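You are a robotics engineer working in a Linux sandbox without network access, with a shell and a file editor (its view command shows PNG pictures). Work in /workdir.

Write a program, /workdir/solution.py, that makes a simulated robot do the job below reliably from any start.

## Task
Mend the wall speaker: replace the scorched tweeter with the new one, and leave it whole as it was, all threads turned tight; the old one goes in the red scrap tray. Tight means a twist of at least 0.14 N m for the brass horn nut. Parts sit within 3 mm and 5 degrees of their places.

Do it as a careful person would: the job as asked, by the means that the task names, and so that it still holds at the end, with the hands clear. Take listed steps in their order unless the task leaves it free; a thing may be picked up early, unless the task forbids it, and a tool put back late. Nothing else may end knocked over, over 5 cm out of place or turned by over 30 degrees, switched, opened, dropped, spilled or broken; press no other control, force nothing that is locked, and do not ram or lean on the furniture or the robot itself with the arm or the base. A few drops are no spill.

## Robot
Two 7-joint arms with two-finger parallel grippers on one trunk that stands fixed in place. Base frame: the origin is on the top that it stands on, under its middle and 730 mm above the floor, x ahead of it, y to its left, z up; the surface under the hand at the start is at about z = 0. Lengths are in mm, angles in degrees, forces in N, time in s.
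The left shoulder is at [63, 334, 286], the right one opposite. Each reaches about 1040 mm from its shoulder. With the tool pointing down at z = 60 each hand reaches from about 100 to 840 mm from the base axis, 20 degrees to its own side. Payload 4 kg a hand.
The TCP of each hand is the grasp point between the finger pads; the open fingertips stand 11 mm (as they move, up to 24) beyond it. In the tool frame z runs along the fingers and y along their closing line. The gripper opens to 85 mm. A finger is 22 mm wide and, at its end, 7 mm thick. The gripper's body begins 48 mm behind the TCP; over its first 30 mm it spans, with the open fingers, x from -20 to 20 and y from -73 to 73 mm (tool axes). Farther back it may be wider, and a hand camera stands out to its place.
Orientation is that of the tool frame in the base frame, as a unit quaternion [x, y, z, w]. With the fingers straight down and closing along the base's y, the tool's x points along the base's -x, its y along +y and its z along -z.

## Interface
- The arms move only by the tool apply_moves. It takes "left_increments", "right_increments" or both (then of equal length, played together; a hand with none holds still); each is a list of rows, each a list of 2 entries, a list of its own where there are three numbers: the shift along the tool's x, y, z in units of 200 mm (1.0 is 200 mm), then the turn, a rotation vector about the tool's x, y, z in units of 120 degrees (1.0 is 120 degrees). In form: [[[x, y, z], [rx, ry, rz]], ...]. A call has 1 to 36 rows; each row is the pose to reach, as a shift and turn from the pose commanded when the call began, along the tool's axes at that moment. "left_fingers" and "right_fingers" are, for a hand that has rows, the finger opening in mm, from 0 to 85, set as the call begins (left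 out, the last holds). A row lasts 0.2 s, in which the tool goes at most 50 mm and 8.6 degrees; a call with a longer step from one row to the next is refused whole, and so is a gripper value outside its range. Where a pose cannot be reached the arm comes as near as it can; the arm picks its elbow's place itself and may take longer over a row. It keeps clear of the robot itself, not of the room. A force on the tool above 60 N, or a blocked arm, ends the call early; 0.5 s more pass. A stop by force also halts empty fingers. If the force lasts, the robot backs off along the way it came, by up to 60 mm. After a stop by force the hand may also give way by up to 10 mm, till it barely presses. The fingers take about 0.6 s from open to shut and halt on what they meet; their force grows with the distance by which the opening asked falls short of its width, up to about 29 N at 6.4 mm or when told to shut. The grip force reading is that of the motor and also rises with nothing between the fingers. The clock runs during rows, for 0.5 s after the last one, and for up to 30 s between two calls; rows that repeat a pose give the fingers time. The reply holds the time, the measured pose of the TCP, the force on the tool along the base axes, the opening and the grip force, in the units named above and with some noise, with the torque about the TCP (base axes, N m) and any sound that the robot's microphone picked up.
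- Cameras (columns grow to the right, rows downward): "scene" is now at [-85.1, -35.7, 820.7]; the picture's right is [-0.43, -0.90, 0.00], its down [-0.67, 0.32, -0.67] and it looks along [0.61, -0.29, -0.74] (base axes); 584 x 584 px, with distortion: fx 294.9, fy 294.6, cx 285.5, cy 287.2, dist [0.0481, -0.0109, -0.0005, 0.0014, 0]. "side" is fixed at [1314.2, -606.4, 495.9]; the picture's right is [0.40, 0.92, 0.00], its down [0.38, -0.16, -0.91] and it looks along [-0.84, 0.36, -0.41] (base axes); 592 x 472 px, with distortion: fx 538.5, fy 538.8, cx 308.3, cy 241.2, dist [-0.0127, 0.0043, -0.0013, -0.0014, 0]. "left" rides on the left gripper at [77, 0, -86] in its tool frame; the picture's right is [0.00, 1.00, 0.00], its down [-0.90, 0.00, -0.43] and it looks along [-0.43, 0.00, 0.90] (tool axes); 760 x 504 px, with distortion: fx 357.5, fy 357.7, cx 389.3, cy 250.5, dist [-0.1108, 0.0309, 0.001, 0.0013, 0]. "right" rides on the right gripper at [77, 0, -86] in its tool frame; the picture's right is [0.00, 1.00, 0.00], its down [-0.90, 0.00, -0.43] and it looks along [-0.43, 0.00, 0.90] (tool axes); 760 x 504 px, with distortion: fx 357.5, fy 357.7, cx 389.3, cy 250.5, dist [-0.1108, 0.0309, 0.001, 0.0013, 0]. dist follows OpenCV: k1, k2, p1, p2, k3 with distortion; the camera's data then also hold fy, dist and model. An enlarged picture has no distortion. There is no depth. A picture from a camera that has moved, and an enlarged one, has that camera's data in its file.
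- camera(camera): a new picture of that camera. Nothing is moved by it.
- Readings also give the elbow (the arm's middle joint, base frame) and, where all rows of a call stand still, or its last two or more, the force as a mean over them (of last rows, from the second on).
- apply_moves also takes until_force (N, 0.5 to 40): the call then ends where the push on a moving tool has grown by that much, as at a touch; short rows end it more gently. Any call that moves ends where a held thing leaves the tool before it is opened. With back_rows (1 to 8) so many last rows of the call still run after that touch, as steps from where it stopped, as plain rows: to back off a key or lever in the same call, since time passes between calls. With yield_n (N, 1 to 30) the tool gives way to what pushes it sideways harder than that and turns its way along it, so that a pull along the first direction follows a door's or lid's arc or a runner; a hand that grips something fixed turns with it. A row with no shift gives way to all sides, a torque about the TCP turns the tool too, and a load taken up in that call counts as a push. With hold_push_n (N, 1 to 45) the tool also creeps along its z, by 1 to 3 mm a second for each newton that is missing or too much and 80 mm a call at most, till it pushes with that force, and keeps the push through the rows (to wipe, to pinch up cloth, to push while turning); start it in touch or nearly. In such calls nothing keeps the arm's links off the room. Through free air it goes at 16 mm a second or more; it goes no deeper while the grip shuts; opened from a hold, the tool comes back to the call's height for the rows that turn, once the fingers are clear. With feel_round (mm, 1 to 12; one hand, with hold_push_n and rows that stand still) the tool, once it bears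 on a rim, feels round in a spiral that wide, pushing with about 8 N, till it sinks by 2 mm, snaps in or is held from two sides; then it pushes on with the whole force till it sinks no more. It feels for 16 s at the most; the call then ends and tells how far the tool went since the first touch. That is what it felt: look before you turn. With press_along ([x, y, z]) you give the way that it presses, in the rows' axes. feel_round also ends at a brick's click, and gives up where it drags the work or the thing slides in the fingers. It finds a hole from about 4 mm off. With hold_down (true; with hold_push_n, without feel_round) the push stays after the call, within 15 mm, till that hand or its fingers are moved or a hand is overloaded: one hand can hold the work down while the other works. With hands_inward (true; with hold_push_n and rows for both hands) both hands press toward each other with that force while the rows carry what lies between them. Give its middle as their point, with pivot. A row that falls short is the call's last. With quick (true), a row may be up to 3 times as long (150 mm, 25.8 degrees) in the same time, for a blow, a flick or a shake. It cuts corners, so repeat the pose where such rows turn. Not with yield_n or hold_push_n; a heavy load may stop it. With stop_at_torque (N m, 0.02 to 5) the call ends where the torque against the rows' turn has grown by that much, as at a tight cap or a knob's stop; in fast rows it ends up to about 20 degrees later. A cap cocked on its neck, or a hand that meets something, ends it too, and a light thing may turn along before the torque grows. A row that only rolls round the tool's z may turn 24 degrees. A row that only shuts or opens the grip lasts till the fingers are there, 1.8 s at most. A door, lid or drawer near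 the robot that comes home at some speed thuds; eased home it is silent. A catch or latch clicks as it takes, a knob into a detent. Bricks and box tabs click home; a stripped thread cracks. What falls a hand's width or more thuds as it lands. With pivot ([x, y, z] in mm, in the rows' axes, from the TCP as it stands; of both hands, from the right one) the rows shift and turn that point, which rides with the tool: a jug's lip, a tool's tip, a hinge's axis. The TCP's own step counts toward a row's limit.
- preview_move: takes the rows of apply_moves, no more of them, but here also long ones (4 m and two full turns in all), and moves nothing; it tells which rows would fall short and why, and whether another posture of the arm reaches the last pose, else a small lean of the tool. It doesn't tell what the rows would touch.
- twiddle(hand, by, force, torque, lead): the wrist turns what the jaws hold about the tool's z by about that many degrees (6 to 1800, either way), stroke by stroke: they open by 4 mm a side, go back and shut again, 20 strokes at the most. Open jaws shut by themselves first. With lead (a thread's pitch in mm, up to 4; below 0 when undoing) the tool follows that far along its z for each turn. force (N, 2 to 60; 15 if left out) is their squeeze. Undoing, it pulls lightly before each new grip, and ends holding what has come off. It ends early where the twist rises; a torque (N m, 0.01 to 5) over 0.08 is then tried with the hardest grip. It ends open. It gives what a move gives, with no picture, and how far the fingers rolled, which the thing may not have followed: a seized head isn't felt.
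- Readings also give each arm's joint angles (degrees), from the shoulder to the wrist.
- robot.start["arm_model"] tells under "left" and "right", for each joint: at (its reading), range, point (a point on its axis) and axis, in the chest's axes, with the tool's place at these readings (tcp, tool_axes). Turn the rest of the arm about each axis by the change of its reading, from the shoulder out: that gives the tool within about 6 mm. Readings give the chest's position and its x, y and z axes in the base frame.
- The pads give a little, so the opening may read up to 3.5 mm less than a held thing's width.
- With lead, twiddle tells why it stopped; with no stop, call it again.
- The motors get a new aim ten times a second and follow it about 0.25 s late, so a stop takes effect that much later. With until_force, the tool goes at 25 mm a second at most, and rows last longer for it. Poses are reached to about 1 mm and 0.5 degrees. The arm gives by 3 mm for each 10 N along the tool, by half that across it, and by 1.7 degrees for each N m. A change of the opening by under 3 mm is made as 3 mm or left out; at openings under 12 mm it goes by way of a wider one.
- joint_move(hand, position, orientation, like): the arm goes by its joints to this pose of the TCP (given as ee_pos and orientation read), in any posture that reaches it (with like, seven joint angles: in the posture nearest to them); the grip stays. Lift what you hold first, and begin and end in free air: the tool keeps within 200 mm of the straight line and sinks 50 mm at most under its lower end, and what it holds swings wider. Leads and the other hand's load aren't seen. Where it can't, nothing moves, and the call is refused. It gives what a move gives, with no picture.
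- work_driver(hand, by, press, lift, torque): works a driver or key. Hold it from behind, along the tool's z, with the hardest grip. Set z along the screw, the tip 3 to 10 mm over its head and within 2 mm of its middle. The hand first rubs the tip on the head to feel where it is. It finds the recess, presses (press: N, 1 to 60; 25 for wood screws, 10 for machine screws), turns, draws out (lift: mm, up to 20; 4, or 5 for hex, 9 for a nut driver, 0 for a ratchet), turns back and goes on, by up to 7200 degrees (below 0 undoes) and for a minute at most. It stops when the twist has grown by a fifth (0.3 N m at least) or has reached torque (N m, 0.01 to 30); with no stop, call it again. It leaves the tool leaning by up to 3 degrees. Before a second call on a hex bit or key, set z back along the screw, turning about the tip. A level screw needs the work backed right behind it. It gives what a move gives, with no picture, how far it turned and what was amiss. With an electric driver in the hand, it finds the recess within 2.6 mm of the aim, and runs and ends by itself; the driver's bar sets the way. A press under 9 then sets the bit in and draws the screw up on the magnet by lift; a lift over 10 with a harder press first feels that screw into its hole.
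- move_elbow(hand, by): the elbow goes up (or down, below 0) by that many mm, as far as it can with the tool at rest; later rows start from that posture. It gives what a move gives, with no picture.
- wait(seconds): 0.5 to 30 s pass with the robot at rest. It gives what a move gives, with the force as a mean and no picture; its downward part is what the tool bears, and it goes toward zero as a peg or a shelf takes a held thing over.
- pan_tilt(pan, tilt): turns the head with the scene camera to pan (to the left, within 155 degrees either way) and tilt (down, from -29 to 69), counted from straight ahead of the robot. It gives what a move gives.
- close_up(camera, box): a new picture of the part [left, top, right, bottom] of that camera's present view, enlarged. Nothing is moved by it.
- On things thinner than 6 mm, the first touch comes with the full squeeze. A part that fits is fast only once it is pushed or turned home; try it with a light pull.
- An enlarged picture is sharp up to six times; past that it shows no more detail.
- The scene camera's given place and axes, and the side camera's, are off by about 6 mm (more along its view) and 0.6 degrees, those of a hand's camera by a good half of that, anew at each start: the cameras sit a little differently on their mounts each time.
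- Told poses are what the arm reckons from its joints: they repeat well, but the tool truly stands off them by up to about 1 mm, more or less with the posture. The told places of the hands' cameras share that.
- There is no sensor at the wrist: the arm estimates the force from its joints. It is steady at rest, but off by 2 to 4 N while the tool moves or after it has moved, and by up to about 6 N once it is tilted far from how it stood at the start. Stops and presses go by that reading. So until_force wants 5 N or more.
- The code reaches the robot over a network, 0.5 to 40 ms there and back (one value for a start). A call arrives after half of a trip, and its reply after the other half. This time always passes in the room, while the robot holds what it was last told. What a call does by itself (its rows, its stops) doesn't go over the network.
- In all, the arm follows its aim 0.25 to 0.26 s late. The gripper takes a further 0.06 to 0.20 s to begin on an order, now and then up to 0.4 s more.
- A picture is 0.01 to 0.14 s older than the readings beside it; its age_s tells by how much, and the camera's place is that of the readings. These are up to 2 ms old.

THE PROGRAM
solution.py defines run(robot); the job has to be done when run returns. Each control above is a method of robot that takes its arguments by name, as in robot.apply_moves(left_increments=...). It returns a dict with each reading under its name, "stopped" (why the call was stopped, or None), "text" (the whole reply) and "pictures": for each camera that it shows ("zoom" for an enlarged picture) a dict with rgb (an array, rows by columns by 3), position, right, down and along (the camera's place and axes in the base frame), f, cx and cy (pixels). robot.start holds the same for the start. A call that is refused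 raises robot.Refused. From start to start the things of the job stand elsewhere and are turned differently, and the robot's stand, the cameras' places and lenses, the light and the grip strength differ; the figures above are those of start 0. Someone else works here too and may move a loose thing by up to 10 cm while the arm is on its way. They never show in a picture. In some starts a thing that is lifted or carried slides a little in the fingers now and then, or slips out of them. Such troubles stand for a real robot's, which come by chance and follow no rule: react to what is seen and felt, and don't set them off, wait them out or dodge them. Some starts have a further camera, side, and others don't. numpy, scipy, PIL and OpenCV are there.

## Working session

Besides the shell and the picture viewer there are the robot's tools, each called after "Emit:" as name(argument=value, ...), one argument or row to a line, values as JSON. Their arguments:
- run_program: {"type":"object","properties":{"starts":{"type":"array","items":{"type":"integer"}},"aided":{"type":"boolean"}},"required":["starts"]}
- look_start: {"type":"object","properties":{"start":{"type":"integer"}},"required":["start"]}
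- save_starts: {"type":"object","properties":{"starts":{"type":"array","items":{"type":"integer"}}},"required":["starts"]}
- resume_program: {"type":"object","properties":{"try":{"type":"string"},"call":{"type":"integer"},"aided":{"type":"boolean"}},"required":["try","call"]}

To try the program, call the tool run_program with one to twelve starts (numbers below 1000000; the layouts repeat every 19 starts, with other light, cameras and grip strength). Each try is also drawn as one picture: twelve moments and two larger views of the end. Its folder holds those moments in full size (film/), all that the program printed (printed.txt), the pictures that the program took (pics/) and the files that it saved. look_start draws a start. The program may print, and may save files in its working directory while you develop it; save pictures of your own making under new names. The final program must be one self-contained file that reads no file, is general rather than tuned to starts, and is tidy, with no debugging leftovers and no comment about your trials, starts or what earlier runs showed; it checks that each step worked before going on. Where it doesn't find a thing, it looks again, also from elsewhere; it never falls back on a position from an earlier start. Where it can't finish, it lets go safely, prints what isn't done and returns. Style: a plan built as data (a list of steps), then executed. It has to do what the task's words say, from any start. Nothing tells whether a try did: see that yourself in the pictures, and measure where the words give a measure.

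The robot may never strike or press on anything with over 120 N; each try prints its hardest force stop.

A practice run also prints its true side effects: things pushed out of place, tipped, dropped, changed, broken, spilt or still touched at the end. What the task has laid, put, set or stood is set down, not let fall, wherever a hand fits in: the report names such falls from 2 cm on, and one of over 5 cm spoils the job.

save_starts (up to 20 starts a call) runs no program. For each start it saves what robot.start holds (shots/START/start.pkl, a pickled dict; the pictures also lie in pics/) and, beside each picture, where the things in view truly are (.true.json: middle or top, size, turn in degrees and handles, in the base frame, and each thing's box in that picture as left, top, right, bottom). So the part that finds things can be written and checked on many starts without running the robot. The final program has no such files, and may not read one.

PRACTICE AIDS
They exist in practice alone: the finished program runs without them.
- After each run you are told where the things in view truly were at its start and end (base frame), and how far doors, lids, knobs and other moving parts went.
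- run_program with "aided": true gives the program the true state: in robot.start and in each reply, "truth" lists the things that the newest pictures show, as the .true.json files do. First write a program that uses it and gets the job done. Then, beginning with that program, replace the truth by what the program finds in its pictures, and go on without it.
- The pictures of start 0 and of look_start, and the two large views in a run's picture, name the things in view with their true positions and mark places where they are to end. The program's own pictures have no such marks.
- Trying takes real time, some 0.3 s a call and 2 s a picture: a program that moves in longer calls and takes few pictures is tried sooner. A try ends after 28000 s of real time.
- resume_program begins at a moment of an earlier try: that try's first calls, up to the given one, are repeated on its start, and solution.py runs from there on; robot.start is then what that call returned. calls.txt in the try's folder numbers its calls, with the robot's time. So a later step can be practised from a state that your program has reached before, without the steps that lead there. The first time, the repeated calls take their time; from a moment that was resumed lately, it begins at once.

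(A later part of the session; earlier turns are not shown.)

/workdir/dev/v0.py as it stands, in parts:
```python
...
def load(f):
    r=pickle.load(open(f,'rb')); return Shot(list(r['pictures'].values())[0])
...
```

```bash
cd /workdir; cat dev/cal.py; cat dev/geo.py; cat dev/t1.py; cat dev/mont.py
```

```text
from v0 import *
import sys
def model(g):
    E=[rect(-193-g[0],57+g[0],-85-g[0],85+g[0],70,30),circle(g[1],0,g[2],g[3],70),circle(g[1],0,g[4],g[5],60),rect(-g[6],g[6],-g[7],g[7],134+g[8],16)]
    sign=np.concatenate([np.full(len(e),s) for e,s in zip(E,(1,-1,1,1))]); grp=np.concatenate([np.full(len(e),i) for i,e in enumerate(E)])
    return np.vstack(E),sign,grp
g0=np.array([0,-112,72,60,70,44,23,66,0.])
def fit(run,xy,free_g=False,free_l=False,g=g0,names=('c0','c1','c2','c3','c4','c5'),draw=False):
    shots=[load(f'{run}/{n}.pkl') for n in names]
    p=np.r_[np.zeros(6),xy,135,g,np.zeros(4),np.zeros(3)]
    free=list(range(9))+(list(range(9,18)) if free_g else [])+(list(range(18,22)) if free_l else [])+[22,23,24]
    def un(p): return MOUNT@step(p[:6]),pose((p[6],p[7],0),turn(z=p[8]))
    def world(p,d=0):
        E,sign,grp=model(p[9:18]); P=E[:,:3]+d*E[:,3:]; P[grp==3]=apply(pose((p[22],p[23],0),turn(z=p[24])),P[grp==3]); return apply(un(p)[1],P)
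    for reach in (16,12,6,4,3,2):
        M,T=un(p); obs=[]; E,sign,grp=model(p[9:18])
        for s in shots:
            W=world(p); u=s.px(W,M,p[18:22]); t=s.px(world(p,.5),M,p[18:22])-u; n=np.column_stack([t[:,1],-t[:,0]]); n/=np.linalg.norm(n,axis=1)[:,None]
            eye=apply(inv(T),(s.tool@M)[:3,3]); ok=(u>8).all(1)&(u<[752,496]).all(1)&(~hid_box(eye,E[:,:3],(-30,-79,71),(30,79,136))|(grp==3))
            Wt=apply(inv(s.tool),W); et=M[:3,3]
            for sg in (1,-1): ok&=~hid_box(et,Wt,(-14,40 if sg>0 else -62,-50),(14,62 if sg>0 else -40,14))&~hid_box(et,Wt,(-24,10 if sg>0 else -78,-120),(24,78 if sg>0 else -10,-24))
            off,st=match(s,u,n,reach,sign); ok&=st>5
            obs.append((s,ok,u+n*off[:,None],n))
        def res(q,split=False):
            P=p.copy(); P[free]=q; W=world(P); M=un(P)[0]
            r=[((s.px(W,M,P[18:22])-m)*n).sum(1)[ok] for s,ok,m,n in obs]
            return r if split else np.concatenate(r)
        p[free]=least_squares(res,p[free],loss='cauchy',f_scale=max(.4,reach/8),max_nfev=15).x
    r=res(p[free],True)
    print(run[-8:],'mount',(M[:3,3]-MOUNT[:3,3]),p[3:6],'pose',p[6:9],'guard',p[22:],'lens',p[18:22],'mad',np.array([np.median(abs(x)) for x in r]))
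    if free_g: print('    g',p[9:18])
    if draw:
        for i,(s,ok,m,n) in enumerate(obs):
            im=s.rgb[...,::-1].copy()
            for q,o in zip(s.px(world(p),M,p[18:22]),ok): cv2.circle(im,tuple(np.round(q).astype(int).tolist()),1,(0,0,255) if o else (255,0,0),-1)
            cv2.imwrite(f'/tmp/d{i}.png',im)
    return un(p)
XY={0:(615,-406),2:(615,-406),8:(615,-406),11:(650,-442),14:(615,-406),29:(614,-407)}
if __name__=='__main__':
    for s,xy in XY.items(): fit(f'../runs/013_start{s}',xy,True,draw=s==0)
from cal import *
g=np.array([0,-120,72.3,61.15,69.5,45,20.65,68,1.2])
M,T0=fit('../runs/013_start0',XY[0],False,False,g)
def gfit(shots,fn,p,reaches=(6,4,3,2),tag='',names=None,scale=True):
    p=np.array(p,float)
    for reach in reaches:
        obs=[]; E,sign=fn(p)
        for s in shots:
            h,w=s.rgb.shape[:2]; k=max(1,s.f[0]/357*.7)
            u=s.px(E[:,:3],M); t=s.px(E[:,:3]+.3*E[:,3:],M)-u; n=np.column_stack([t[:,1],-t[:,0]]); n/=np.linalg.norm(n,axis=1)[:,None]
            off,st=match(s,u,n,round(reach*k),sign); ok=(u>8).all(1)&(u<[w-8,h-8]).all(1)&(st>2.5)
            obs.append((s,ok,u+n*off[:,None],n))
        res=lambda q: np.concatenate([((s.px(fn(q)[0][:,:3],M)-m)*n).sum(1)[ok] for s,ok,m,n in obs])
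        p=least_squares(lambda q: np.r_[res(q),(q-p)*.05],p,loss='cauchy',f_scale=max(.3,reach/8)).x
    print(tag,p,'mad %.2f'%np.median(abs(res(p))),len(res(p))); return p
def W(T,E): return np.hstack([apply(T,E[:,:3]),E[:,3:]@T[:3,:3].T])
def spk(s):
    def fn(p):
        E,sign,grp=model(g); k=grp<3; return W(pose((p[0],p[1],0),turn(z=p[2])),E[k]),sign[k]
    p=gfit([s],fn,[T0[0,3],T0[1,3],135.2],tag='speaker'); return pose((p[0],p[1],0),turn(z=p[2]))
L=lambda r,*n:[load(f'../runs/{r}_start0/{x}.pkl') for x in n]
def circ(shots,T,x,y,z,r,sign,tag):
    return gfit(shots,lambda p:(W(T,circle(*p,60)),sign),[x,y,z,r],tag=tag)
def draw(s,T,E,name):
    im=(255*(s.rgb[...,::-1]/255)**.7).astype(np.uint8).copy()
    for q in s.px(apply(T,E[:,:3]),M): cv2.circle(im,tuple(np.round(q*16).astype(int).tolist()),14,(0,255,0),-1,cv2.LINE_AA,4)
    cv2.imwrite(name,im)
if __name__=='__main__':
    h=L('007','h0','h0z','h1','h2'); T=spk(h[0]); spk(h[2]); spk(h[3])
    circ(h,T,0,0,70,20,-1,'seat')
    for x in (-16,16):
        for y in (-71,71): circ(h,T,x,y,70,3.5,-1,'peg')
    r=L('007','r0','r0z','r1','r1z','p0')[:4]
    circ(r,T,0,0,93,26,0,'ring outer'); circ(r,T,0,0,93,16.2,0,'ring inner')
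    n=L('003','n0','n0z','n1','n1z'); Tn=spk(n[0])
    for y in (-48,48): circ(n,Tn,0,y,121,3.3,-1,'bore'); circ(n,Tn,0,y,121,10.8,0,'nut top')
    circ(n,Tn,0,0,109,26,0,'horn')
    tw=np.vstack([circle(0,0,82,26,60),circle(0,0,70,26,60),circle(0,0,82,15,40),circle(0,0,88,15,40),circle(0,-48,111,3,12)])
    draw(L('007','t0z')[0],T,tw,'/tmp/d0.png')
    pl=np.vstack([rect(-27,27,-59,59,98,20),rect(-27,27,-59,59,93,20),rect(-27,27,37,59,70,8),rect(-27,27,-59,-37,70,8),circle(0,0,109,26,60),circle(0,0,98,26,60),circle(0,0,98,14,40)]+[circle(0,y,z,r,30) for y in (-48,48) for z,r in ((121,11),(109,11),(98,7.5))])
    draw(n[3],Tn,pl,'/tmp/d1.png'); draw(n[1],Tn,pl,'/tmp/d2.png')
    gd=np.vstack([rect(-27,27,-76,76,134,20),rect(-27,27,-76,76,127,20),rect(-27,27,66,76,70,8),rect(-27,27,-76,-66,70,8),rect(-20.65,20.65,-68,68,135.2,20)])
    draw(L('002','v2z')[0],T0,gd,'/tmp/d3.png')
def X(r,p):
    R=Rot.from_quat(r['right_orientation']).as_matrix()
    Rc=np.column_stack([p['right'],p['down'],p['along']])
    N=np.array([[0,-np.cos(.4443),-np.sin(.4443)],[1,0,0],[0,-np.sin(.4443),np.cos(.4443)]])
    return np.round(np.r_[R.T@(p['position']-r['right_ee_pos']),Rot.from_matrix(R.T@Rc@N.T).as_rotvec(degrees=True)],2)
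def run(robot):
    a=Arm(robot); D=down(45)
    for i,(x,y,z,yaw) in enumerate([(0,0,200,45),(0,0,200,45),(0,-30,200,45),(0,-30,200,0),(100,-30,200,-45),(200,-100,200,-100)]):
        a.go(S(x,y,z),down(yaw),hold=3); p=a.cam('c%d'%i); r1=a.last; r2=robot.wait(seconds=0.5); p2=robot.camera(camera='right')['pictures']['right']
        print(X(r1,p),X(r2,p2),r1['right_ee_pos'],r2['right_ee_pos'],p['position'],p2['position'])
import sys
from PIL import Image
# mont.py out cols scale files...
out,cols,sc=sys.argv[1],int(sys.argv[2]),float(sys.argv[3]); ims=[Image.open(f).convert('RGB') for f in sys.argv[4:]]
w=int(max(i.size[0] for i in ims)*sc); h=int(max(i.size[1] for i in ims)*sc)
W=Image.new('RGB',(w*cols,h*((len(ims)+cols-1)//cols)))
for k,i in enumerate(ims): W.paste(i.resize((int(i.size[0]*sc),int(i.size[1]*sc)),Image.LANCZOS),(w*(k%cols),h*(k//cols)))
W.save(out)
```

View /workdir/start0/pics/000_scene.png

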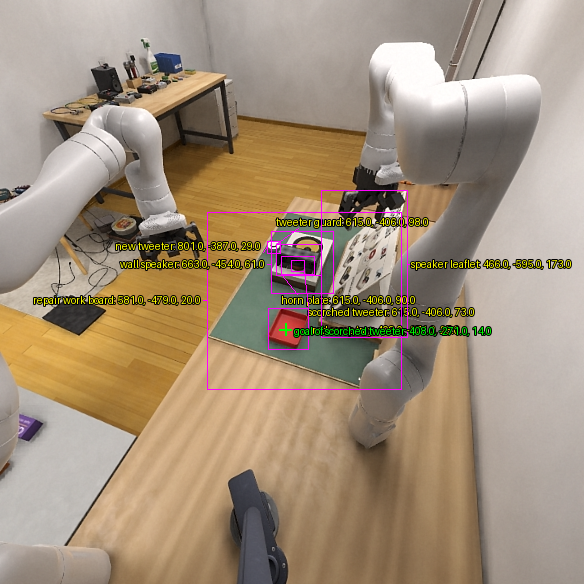

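```bash
cd /workdir; python dev/mont.py /tmp/m.png 2 1 runs/013_start0/o0.png runs/013_start11/o0.png runs/013_start14/c5.png runs/013_start8/c0.png; python dev/mont.py /tmp/m2.png 3 0.7 runs/003_start0/n0.png runs/003_start0/n1z.png runs/003_start0/g1.png runs/004_start0/a2.png runs/007_start0/p2.png runs/007_start0/r0.png runs/007_start0/r3.png runs/007_start0/t0.png runs/007_start0/t2.png runs/007_start0/h0.png runs/007_start0/nutpark.png runs/007_start0/t4.png; ls runs/007_start0 runs/003_start0 runs/010_start0; cat shots/0/pics/*right*.true.json | head -c 3000
```

```text
runs/003_start0:
calls.txt
film
film.png
g0.pkl
g0.png
g1.pkl
g1.png
g2.pkl
g2.png
g3.pkl
g3.png
g4.pkl
g4.png
g5.pkl
g5.png
n0.pkl
n0.png
n0z.pkl
n0z.png
n1.pkl
n1.png
n1z.pkl
n1z.png
pics
printed.txt
solution.py
top0.pkl
top0.png
top1.pkl
top1.png

runs/007_start0:
calls.txt
film
film.png
h0.pkl
h0.png
h0z.pkl
h0z.png
h1.pkl
h1.png
h2.pkl
h2.png
nutpark.pkl
nutpark.png
p0.pkl
p0.png
p1.pkl
p1.png
p2.pkl
p2.png
p3.pkl
p3.png
p3s.pkl
p3s.png
p4.pkl
p4.png
pics
printed.txt
r0.pkl
r0.png
r0z.pkl
r0z.png
r1.pkl
r1.png
r1z.pkl
r1z.png
r2.pkl
r2.png
r3.pkl
r3.png
r4.pkl
r4.png
solution.py
t0.pkl
t0.png
t0z.pkl
t0z.png
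t1.pkl
t1.png
t2.pkl
t2.png
t3s.pkl
t3s.png
t4.pkl
t4.png

runs/010_start0:
calls.txt
film
film.png
pics
printed.txt
solution.py
w6.pkl
w6.png
w7.pkl
w7.png
x0.pkl
x0.png
x1.pkl
x1.png
x2.pkl
x2.png
y0.pkl
y0.png
y1.pkl
y1.png
y2.pkl
y2.png
{"time_s": 0.0, "things": [{"name": "new tweeter", "centre": [801.0, -387.0, 29.0], "size": [52.0, 52.0, 38.0], "yaw": 81.0, "tilt": 0, "foot_top_z": [10.0, 48.0], "box": [428, 375, 460, 405]}, {"name": "tweeter spacer ring", "centre": [615.0, -406.0, 88.0], "size": [52.0, 52.0, 11.0], "yaw": 135.0, "tilt": 0, "foot_top_z": [82.0, 93.0]}, {"name": "horn plate", "centre": [615.0, -406.0, 90.0], "size": [54.0, 118.0, 39.0], "yaw": 135.0, "tilt": 0, "foot_top_z": [70.0, 109.0], "box": [427, 276, 491, 345]}, {"name": "brass horn nut", "centre": [649.0, -372.0, 110.0], "size": [22.0, 22.0, 23.0], "yaw": 135.0, "tilt": 0, "foot_top_z": [98.0, 121.0]}, {"name": "brass horn nut", "centre": [581.0, -440.0, 110.0], "size": [22.0, 22.0, 23.0], "yaw": 135.0, "tilt": 0, "foot_top_z": [98.0, 121.0]}, {"name": "tweeter guard", "centre": [615.0, -406.0, 98.0], "size": [54.0, 152.0, 73.0], "yaw": 135.0, "tilt": 0, "foot_top_z": [61.0, 134.0], "box": [391, 269, 507, 389]}, {"name": "scorched tweeter", "centre": [615.0, -406.0, 73.0], "size": [52.0, 52.0, 38.0], "yaw": 135.0, "tilt": 0, "foot_top_z": [54.0, 92.0], "box": [448, 299, 463, 311]}, {"name": "horn scrap", "top": [408.0, -271.0, 14.0], "size": [114.0, 94.0], "yaw": 135.0}, {"name": "speaker leaflet", "centre": [466.0, -595.0, 173.0], "size": [420.0, 193.0, 265.0], "yaw": 135.0, "tilt": 0, "foot_top_z": [40.0, 305.0], "box": [4, -21, 477, 459]}, {"name": "repair work board", "centre": [581.0, -479.0, 20.0], "size": [760.0, 530.0, 40.0], "yaw": 135.0, "tilt": 0, "foot_top_z": [0.0, 40.0], "box":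 [202, -16, 695, 456]}, {"name": "red scrap tray", "centre": [408.0, -271.0, 25.0], "size": [120.0, 100.0, 30.0], "yaw": 135.0, "tilt": 0, "foot_top_z": [10.0, 40.0], "box": [496, 91, 622, 216]}, {"name": "wall speaker", "centre": [663.0, -454.0, 61.0], "size": [250.0, 170.0, 101.0], "yaw": 135.0, "tilt": 0, "foot_top_z": [10.0, 111.0], "box": [304, 230, 515, 412]}]}
```

View /tmp/m.png

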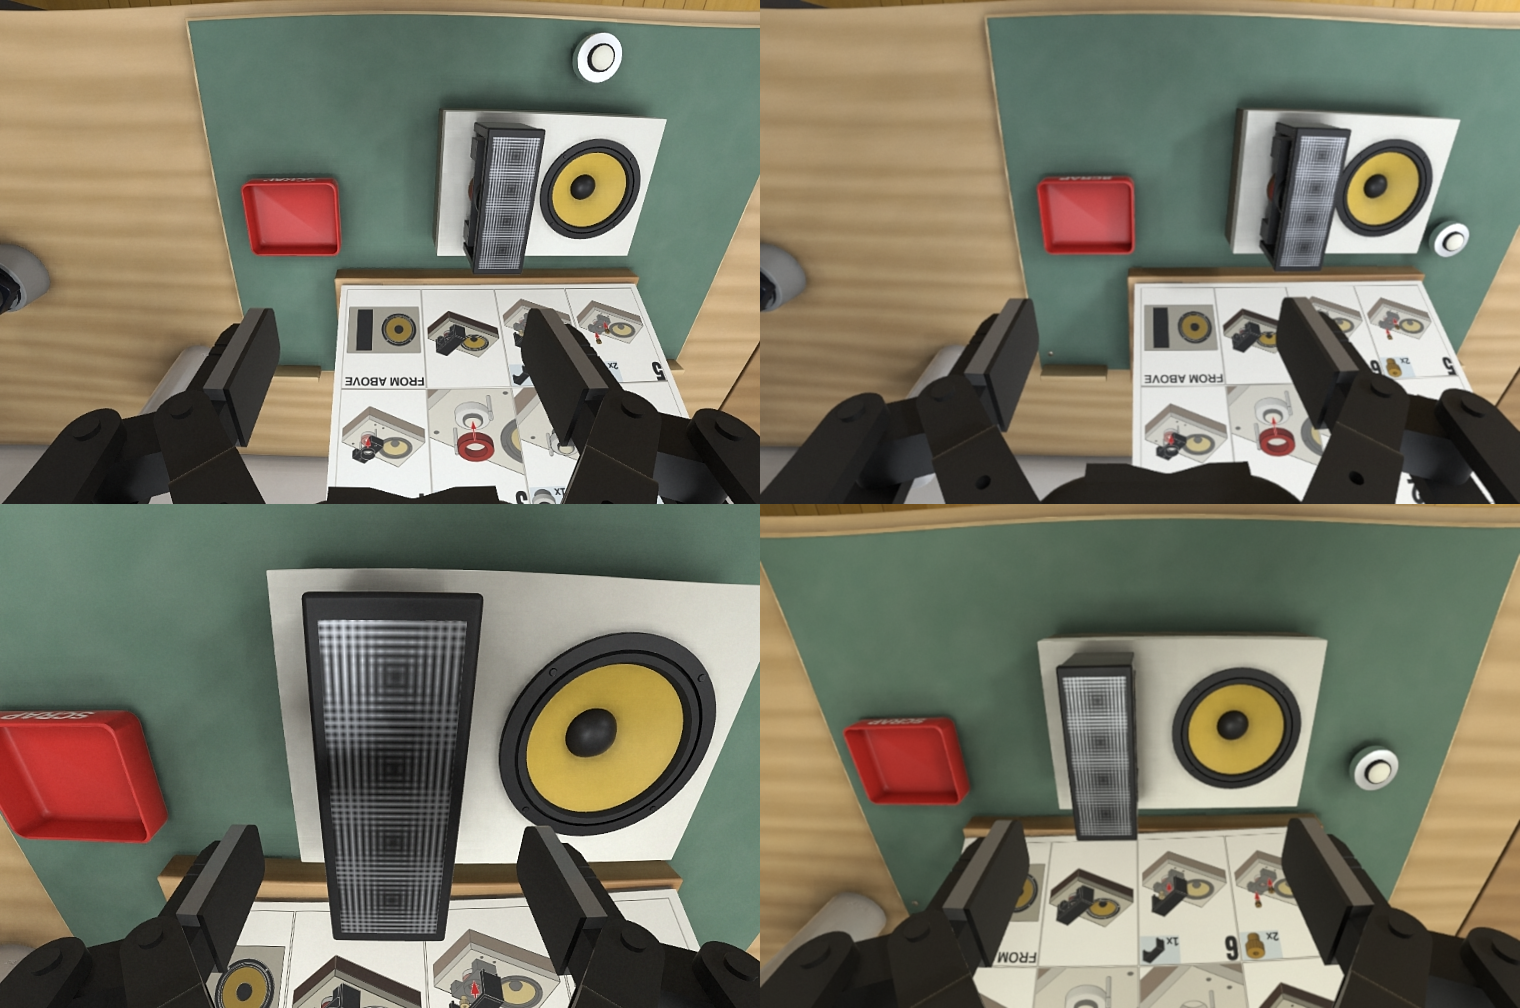

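View /tmp/m2.png

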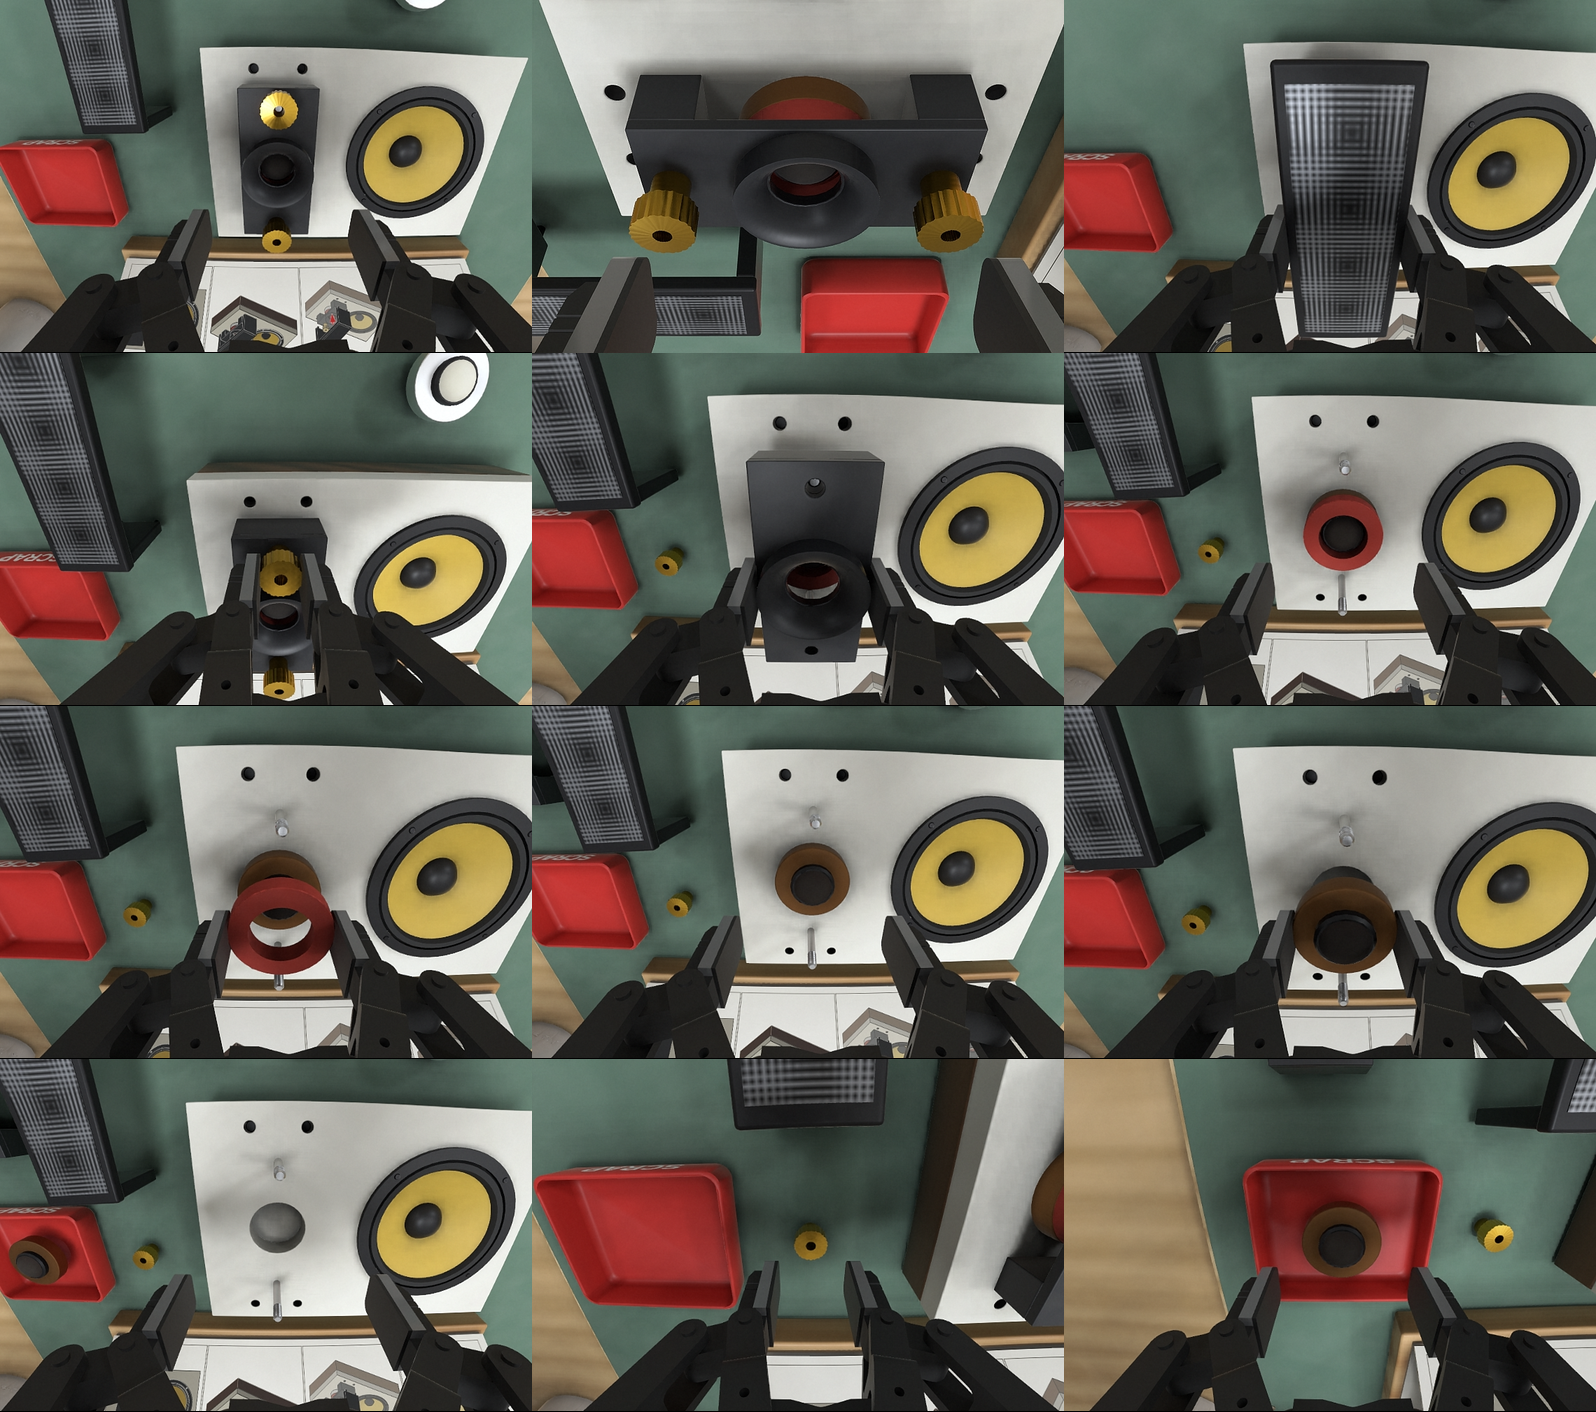

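```bash
cd /workdir; cat > /tmp/lay.py <<'E'
import json,glob,numpy as np,pickle,math
for s in range(19):
    T={}
    for f in glob.glob(f'shots/{s}/pics/*.true.json'):
        for t in json.load(open(f))['things']: T.setdefault(t['name'],t)
    o=np.array(T['scorched tweeter']['centre'][:2]) if 'scorched tweeter' in T else np.array(T['tweeter guard']['centre'][:2])
    yaw=T['wall speaker']['yaw']; c,sn=math.cos(math.radians(yaw)),math.sin(math.radians(yaw)); R=np.array([[c,-sn],[sn,c]])
    f=lambda n:np.round(R.T@(np.array(T[n]['centre'][:2])-o)) if n in T else None
    st=pickle.load(open(f'shots/{s}/start.pkl','rb'))
    g=lambda p:np.round(np.r_[R.T@(np.array(p[:2])-o),p[2]])
    print(s,o,yaw,'tw',f('new tweeter'),T['new tweeter']['centre'] if 'new tweeter' in T else '', 'tray',f('red scrap tray'),'leaf',f('speaker leaflet'),'board',f('repair work board'),'L',g(st['left_ee_pos']),'R',g(st['right_ee_pos']),sorted(set(T)-{'new tweeter','tweeter spacer ring','horn plate','brass horn nut','tweeter guard','scorched tweeter','horn scrap','speaker leaflet','repair work board','red scrap tray','wall speaker'}))
print(st.keys()); print(st['arm_model']['right'])
E
python /tmp/lay.py
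```

```text
0 [ 615. -406.] 135.0 tw [-118. -145.] [801.0, -387.0, 29.0] tray [242.  51.] leaf [-28. 239.] board [-28.  76.] L [ 326. -224.  308.] R [ 97. 198. 380.] []
1 [ 615. -406.] 135.0 tw [-354.  -47.] [898.0, -623.0, 29.0] tray [242.  51.] leaf [-28. 239.] board [-28.  76.] L [ 336. -234.  308.] R [ 99. 219. 318.] []Traceback (most recent call last):
  File "/tmp/lay.py", line 7, in <module>
    yaw=T['wall speaker']['yaw']; c,sn=math.cos(math.radians(yaw)),math.sin(math.radians(yaw)); R=np.array([[c,-sn],[sn,c]])
        ~^^^^^^^^^^^^^^^^
KeyError: 'wall speaker'
```

```bash
cd /workdir; sed -i "s/yaw=T\['wall speaker'\]\['yaw'\]/yaw=T['tweeter guard']['yaw']/" /tmp/lay.py; python /tmp/lay.py; cat runs/013_start8/printed.txt | head -30; ls shots/2/pics
```

```text
0 [ 615. -406.] 135.0 tw [-118. -145.] [801.0, -387.0, 29.0] tray [242.  51.] leaf [-28. 239.] board [-28.  76.] L [ 326. -224.  308.] R [ 97. 198. 380.] []
1 [ 615. -406.] 135.0 tw [-354.  -47.] [898.0, -623.0, 29.0] tray [242.  51.] leaf [-28. 239.] board [-28.  76.] L [ 336. -234.  308.] R [ 99. 219. 318.] []
2 [ 615. -406.] 135.0 tw [-386.  -31.] [910.0, -657.0, 29.0] tray [242.  51.] leaf [-28. 239.] board [-28.  76.] L [ 386. -166.  366.] R [267. 215. 274.] []
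3 [ 614. -407.] 135.0 tw [-245.   33.] [764.0, -603.0, 29.0] tray [242.  49.] leaf [-28. 238.] board [-28.  74.] L [ 343. -115.  254.] R [ 13. 172. 322.] []
4 [ 615. -406.] 135.0 tw [-284.  -90.] [879.0, -543.0, 29.0] tray [242.  51.] leaf [-28. 239.] board [-28.  76.] L [409. -60. 320.] R [ 39. 206. 327.] []
5 [ 615. -406.] 135.0 tw [ -52. -144.] [754.0, -341.0, 29.0] tray [242.  51.] leaf [-28. 239.] board [-28.  76.] L [ 371. -148.  383.] R [267. 213. 310.] []
6 [ 615. -406.] 135.0 tw [-329. -111.] [926.0, -560.0, 29.0] tray [242.  51.] leaf [-28. 239.] board [-28.  76.] L [ 385. -165.  360.] R [ 97. 173. 349.] []
7 [ 615. -406.] 135.0 tw [-331. -109.] [926.0, -563.0, 29.0] tray [242.  51.] leaf [-28. 239.] board [-28.  76.] L [ 393. -174.  383.] R [ 66. 223. 379.] []
8 [ 615. -406.] 135.0 tw [-295.   62.] [780.0, -658.0, 29.0] tray [242.  51.] leaf [-26. 234.] board [-28.  76.] L [ 339. -107.  310.] R [ 20. 277. 275.] []
9 [ 615. -406.] 135.0 tw [-333.   23.] [834.0, -658.0, 29.0] tray [242.  51.] leaf [-28. 239.] board [-28.  76.] L [413. -67. 384.] R [ 98. 209. 363.] []
10 [ 615. -406.] 135.0 tw [-317.    4.] [837.0, -633.0, 29.0] tray [242.  51.] leaf [-28. 239.] board [-28.  76.] L [ 317. -214.  304.] R [100. 222. 276.] []
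11 [ 650. -442.] 135.0 tw [-271.   81.] [784.0, -691.0, 29.0] tray [243.  50.] leaf [-28. 238.] board [-28.  75.] L [ 426. -156.  384.] R [149. 256. 349.] []
12 [ 615. -406.] 135.0 tw [-250.  -11.] [800.0, -575.0, 29.0] tray [242.  51.] leaf [-28. 239.] board [-28.  76.] L [ 359. -134.  371.] R [ 97. 198. 331.] []
13 [ 615. -406.] 135.0 tw [-308.  -92.] [898.0, -559.0, 29.0] tray [242.  51.] leaf [-28. 239.] board [-28.  76.] L [ 350. -124.  364.] R [ 44. 200. 332.] []
14 [ 615. -406.] 135.0 tw [-312.  -73.] [887.0, -575.0, 29.0] tray [242.  51.] leaf [-30. 244.] board [-28.  76.] L [ 386. -166.  379.] R [-17. 290. 286.] []
15 [ 615. -406.] 135.0 tw [-374.    8.] [874.0, -676.0, 29.0] tray [242.  51.] leaf [-28. 239.] board [-28.  76.] L [ 388. -169.  361.] R [ 93. 257. 351.] []
16 [ 614. -407.] 135.0 tw [-318.   75.] [786.0, -685.0, 29.0] tray [242.  49.] leaf [-28. 238.] board [-28.  74.] L [ 325. -225.  286.] R [-11. 174. 301.] []
17 [ 650. -442.] 135.0 tw [-256. -115.] [912.0, -542.0, 29.0] tray None leaf [-28. 238.] board [-28.  75.] L [ 426. -156.  384.] R [ 97. 281. 381.] []
18 [ 614. -407.] 135.0 tw [-334.   40.] [822.0, -671.0, 29.0] tray [242.  49.] leaf [-28. 238.] board [-28.  74.] L [ 363. -141.  384.] R [  1. 206. 293.] []
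dict_keys(['stopped', 'text', 'time', 'left_ee_pos', 'left_orientation', 'left_contact_force', 'left_torque', 'left_opening', 'left_gripper_force', 'left_joint angles', 'left_elbow', 'right_ee_pos', 'right_orientation', 'right_contact_force', 'right_torque', 'right_opening', 'right_gripper_force', 'right_joint angles', 'right_elbow', 'chest position', 'chest axes', 'head pan, tilt', 'pictures', 'arm_model'])
{'at': [-6.47, 23.88, 33.9, 82.14, -13.35, 78.01, -139.14], 'range': [[-175.0, 175.0], [-126.0, 126.0], [-175.0, 175.0], [2.0, 145.0], [-175.0, 175.0], [-117.0, 117.0], [-175.0, 175.0]], 'point': [[60.0, -330.0, -128.3], [59.4, -335.3, 0.0], [143.3, -351.3, 192.4], [231.8, -356.0, 383.3], [389.8, -484.5, 338.6], [468.3, -552.1, 316.5], [468.4, -552.0, 149.1]], 'axis': [[0.0, 0.0, 1.0], [0.1126, 0.9936, 0.0], [-0.4023, 0.0456, -0.9144], [0.6002, 0.7673, -0.2258], [-0.7398, 0.6399, 0.2079], [0.6542, 0.7563, 0.0001], [0.0, -0.0001, 1.0]], 'slides': [False, False, False, False, False, False, False], 'tcp': [468.4, -551.9, 7.0], 'tool_axes': [[-1.0, -0.0001, 0.0], [-0.0001, 1.0, 0.0001], [0.0, 0.0001, -1.0]]}
up t 3.0 p [ 20.  277.7 320.1] F [0.4, 1.1, -0.7] Tz 0.02 o 85.1 g 0.0 q [-24, 17, 18, 85, -5, 79, -138] 
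up t 4.1 p [ 19.6 277.8 409.6] F [0.5, 0.9, -1.1] Tz 0.06 o 85.1 g 0.0 q [-24, 16, 19, 69, -5, 95, -138] 
jm t 13.8 p [114.  -35.9 380.1] F [-0.4, 0.3, -0.5] Tz 0.03 o 85.1 g 0.0 q [3, 26, -1, 59, 0, 95, 41] 
jm t 24.5 p [-30.   -9.9 199.9] F [1.1, 1.3, -0.5] Tz 0.0 o 85.1 g 0.0 q [-8, 43, 2, 63, -2, 74, -35] 
jm t 31.1 p [-30.2 -10.3 199.9] F [-0.2, 0.3, -0.7] Tz 0.01 o 85.1 g 0.0 q [-8, 43, 2, 63, -1, 74, -126] 
jm t 45.4 p [-30.2 -10.  199.8] F [0.5, -0.2, 0.3] Tz 0.0 o 85.1 g 0.1 q [-10, 43, -2, 63, 1, 74, 118] 
jm t 50.8 p [ -0.1  -0.1 164.8] F [0.0, -0.3, -0.4] Tz 0.12 o 85.1 g 0.1 q [-8, 41, 0, 74, 0, 66, 53] 
000_left.json
000_left.png
000_left.true.json
000_right.json
000_right.png
000_right.true.json
000_scene.json
000_scene.png
000_scene.true.json
000_side.json
000_side.png
000_side.true.json
```

```bash
cd /workdir; grep -h -A2 "^tw" runs/00[4-7]_start0/printed.txt runs/01[12]_start0/printed.txt | cut -c1-330 | head -60; python dev/mont.py /tmp/m.png 3 0.7 runs/009_start0/w[0-3].png runs/010_start0/w[67].png runs/010_start0/x[01].png runs/010_start0/y0.png runs/011_start0/n2z.png runs/011_start0/n3z.png runs/003_start0/g4.png
```

```text
tw {'by': -360, 'force': 30, 'lead': -1.0} t 78.3 p [648.1, -371.8, 134.7] F [0.5, 0.5, -1.6] T [0.08, -0.09, 0.18] o 32.4 g 0.0 q [-6.4, 46.3, -4.9, 68.8, 4.5, 64.7, 45.6] stop None []
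   >> fingers rolled: -360.0 | strokes: 4 {'fingers rolled': -360.0, 'strokes': 4}
   yaw 44.66576997045115
--
tw {'by': -720, 'force': 20, 'lead': -1.0} t 149.3 p [648.6, -371.0, 137.2] F [-0.1, 0.0, -0.8] T [-0.15, -0.01, 0.09] o 32.4 g 0.0 q [-7.1, 46.3, -7.2, 68.7, 7.0, 65.0, 43.9] stop None []
   >> fingers rolled: -720.0 | strokes: 6 {'fingers rolled': -720.0, 'strokes': 6}
   yaw 44.66104758622534
--
tw {'by': -1800, 'force': 20, 'lead': -1.0} t 222.8 p [649.2, -371.5, 139.9] F [0.3, -0.3, -1.4] T [-0.02, -0.11, 0.1] o 32.4 g 0.0 q [-22.0, 51.5, -39.0, 68.1, 32.0, 69.9, 158.8] stop None []
   >> fingers rolled: -850.0 | strokes: 6 {'fingers rolled': -850.0, 'strokes': 6}
   yaw 175.18655490974118
--
tw {'by': -1800, 'force': 20, 'lead': -1.0} t 257.1 p [648.2, -372.0, 145.7] F [0.2, 0.6, -1.1] T [0.01, -0.08, -0.01] o 21.6 g 28.6 q [-22.5, 51.2, -39.6, 67.9, 31.7, 70.4, 159.2] stop it has come off its thread and is still held []
   >> fingers rolled: -360.0 | strokes: 3 | stopped: it has come off its thread and is still held {'fingers rolled': -360.0, 'strokes': 3}
   yaw 175.18305614845778
--
tw {'by': 720, 'force': 20, 'lead': 1.0, 'torque': 0.2} t 711.5 p [  0.6  53.5 140.3] F [0.5, 0.9, -1.4] Tz -0.09 o 31.2 g 0.1 q [7, 42, 35, 83, -25, 64, -103] 
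   >> fingers rolled: 720.0 | strokes: 5 {'fingers rolled': 720.0, 'strokes': 5}
   yaw -135.58475572631028
--
tw {'by': 720, 'force': 20, 'lead': 1.0, 'torque': 0.2} t 768.8 p [  0.4  52.1 138.5] F [0.5, 0.0, -0.9] Tz 0.07 o 31.2 g 0.0 q [7, 43, 34, 82, -25, 65, -104] 
   >> fingers rolled: 720.0 | strokes: 5 {'fingers rolled': 720.0, 'strokes': 5}
   yaw -135.681401428095
--
tw {'by': 720, 'force': 20, 'lead': 1.0, 'torque': 0.2} t 825.8 p [  0.   52.6 136.9] F [1.4, 1.0, -0.3] Tz 0.02 o 31.2 g 0.1 q [6, 43, 33, 82, -25, 65, -104] 
   >> fingers rolled: 720.0 | strokes: 5 {'fingers rolled': 720.0, 'strokes': 5}
   yaw -135.53414973274826
--
tw {'by': 720, 'force': 20, 'lead': 1.0, 'torque': 0.2} t 836.9 p [  0.1  52.8 136.7] F [-0.1, 1.4, 0.0] Tz -0.21 o 31.2 g 0.0 q [7, 43, 35, 82, -26, 65, -109] STOP
   >> fingers rolled: 2.0 | strokes: 2 | stopped: the twist at the wrist rose to the torque asked for {'fingers rolled': 2.0, 'strokes': 2}
   yaw -141.9226294902115
--
tw {'by': 90, 'force': 20, 'lead': 1.0, 'torque': 0.2} t 853.0 p [  0.5  53.4 136.7] F [0.9, 0.7, -1.3] Tz -0.07 o 32.4 g 0.1 q [-45, 62, -73, 80, 57, 82, -37] STOP
   >> fingers rolled: 12.0 | strokes: 2 | stopped: the twist at the wrist rose to the torque asked for {'fingers rolled': 12.0, 'strokes': 2}
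   yaw -9.278695314302503
--
tw {'by': 90, 'force': 20, 'lead': 1.0, 'torque': 0.25} t 863.6 p [  0.3  53.2 136.7] F [-0.4, 0.3, -1.0] Tz -0.04 o 31.2 g 0.1 q [-45, 61, -72, 80, 56, 81, -39] STOP
   >> fingers rolled: 2.0 | strokes: 2 | stopped: the twist at the wrist rose to the torque asked for {'fingers rolled': 2.0, 'strokes': 2}
   yaw -12.393900605668177
--
tw {'by': 90, 'force': 20, 'lead': 1.0, 'torque': 0.3} t 874.8 p [  0.4  53.3 136.7] F [0.1, 0.5, -0.8] Tz -0.02 o 31.2 g 0.0 q [-44, 60, -70, 79, 54, 80, -42] STOP
   >> fingers rolled: 2.0 | strokes: 2 | stopped: the twist at the wrist rose to the torque asked for {'fingers rolled': 2.0, 'strokes': 2}
   yaw -16.09080363665123
--
tw {'by': 90, 'force': 20, 'lead': 1.0, 'torque': 0.35} t 890.8 p [ -0.4  53.2 136.4] F [0.3, 0.2, 1.6] Tz -0.04 o 31.2 g 0.1 q [-26, 42, -23, 81, 17, 62, -72] 
   >> fingers rolled: 90.0 | strokes: 2 {'fingers rolled': 90.0, 'strokes': 2}
   yaw -71.30148520543568
--
tw {'by': 90, 'force': 20, 'lead': 1.0, 'torque': 0.45} t 899.5 p [  0.6  53.7 136.1] F [0.6, 0.1, 0.3] Tz -0.04 o 31.9 g 0.1 q [0, 41, 22, 82, -16, 62, -136] 
   >> fingers rolled: 90.0 | strokes: 2 {'fingers rolled': 90.0, 'strokes': 2}
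   yaw -161.2088342922907
--
tw {'by': 90, 'force': 20, 'lead': 1.0, 'torque': 0.6} t 913.7 p [  0.4  53.2 136.1] F [0.8, 0.5, 0.7] Tz -0.2 o 31.7 g 0.1 q [8, 44, 37, 82, -28, 65, -157] 
   >> fingers rolled: 90.0 | strokes: 2 {'fingers rolled': 90.0, 'strokes': 2}
   yaw 169.10024944058313
```

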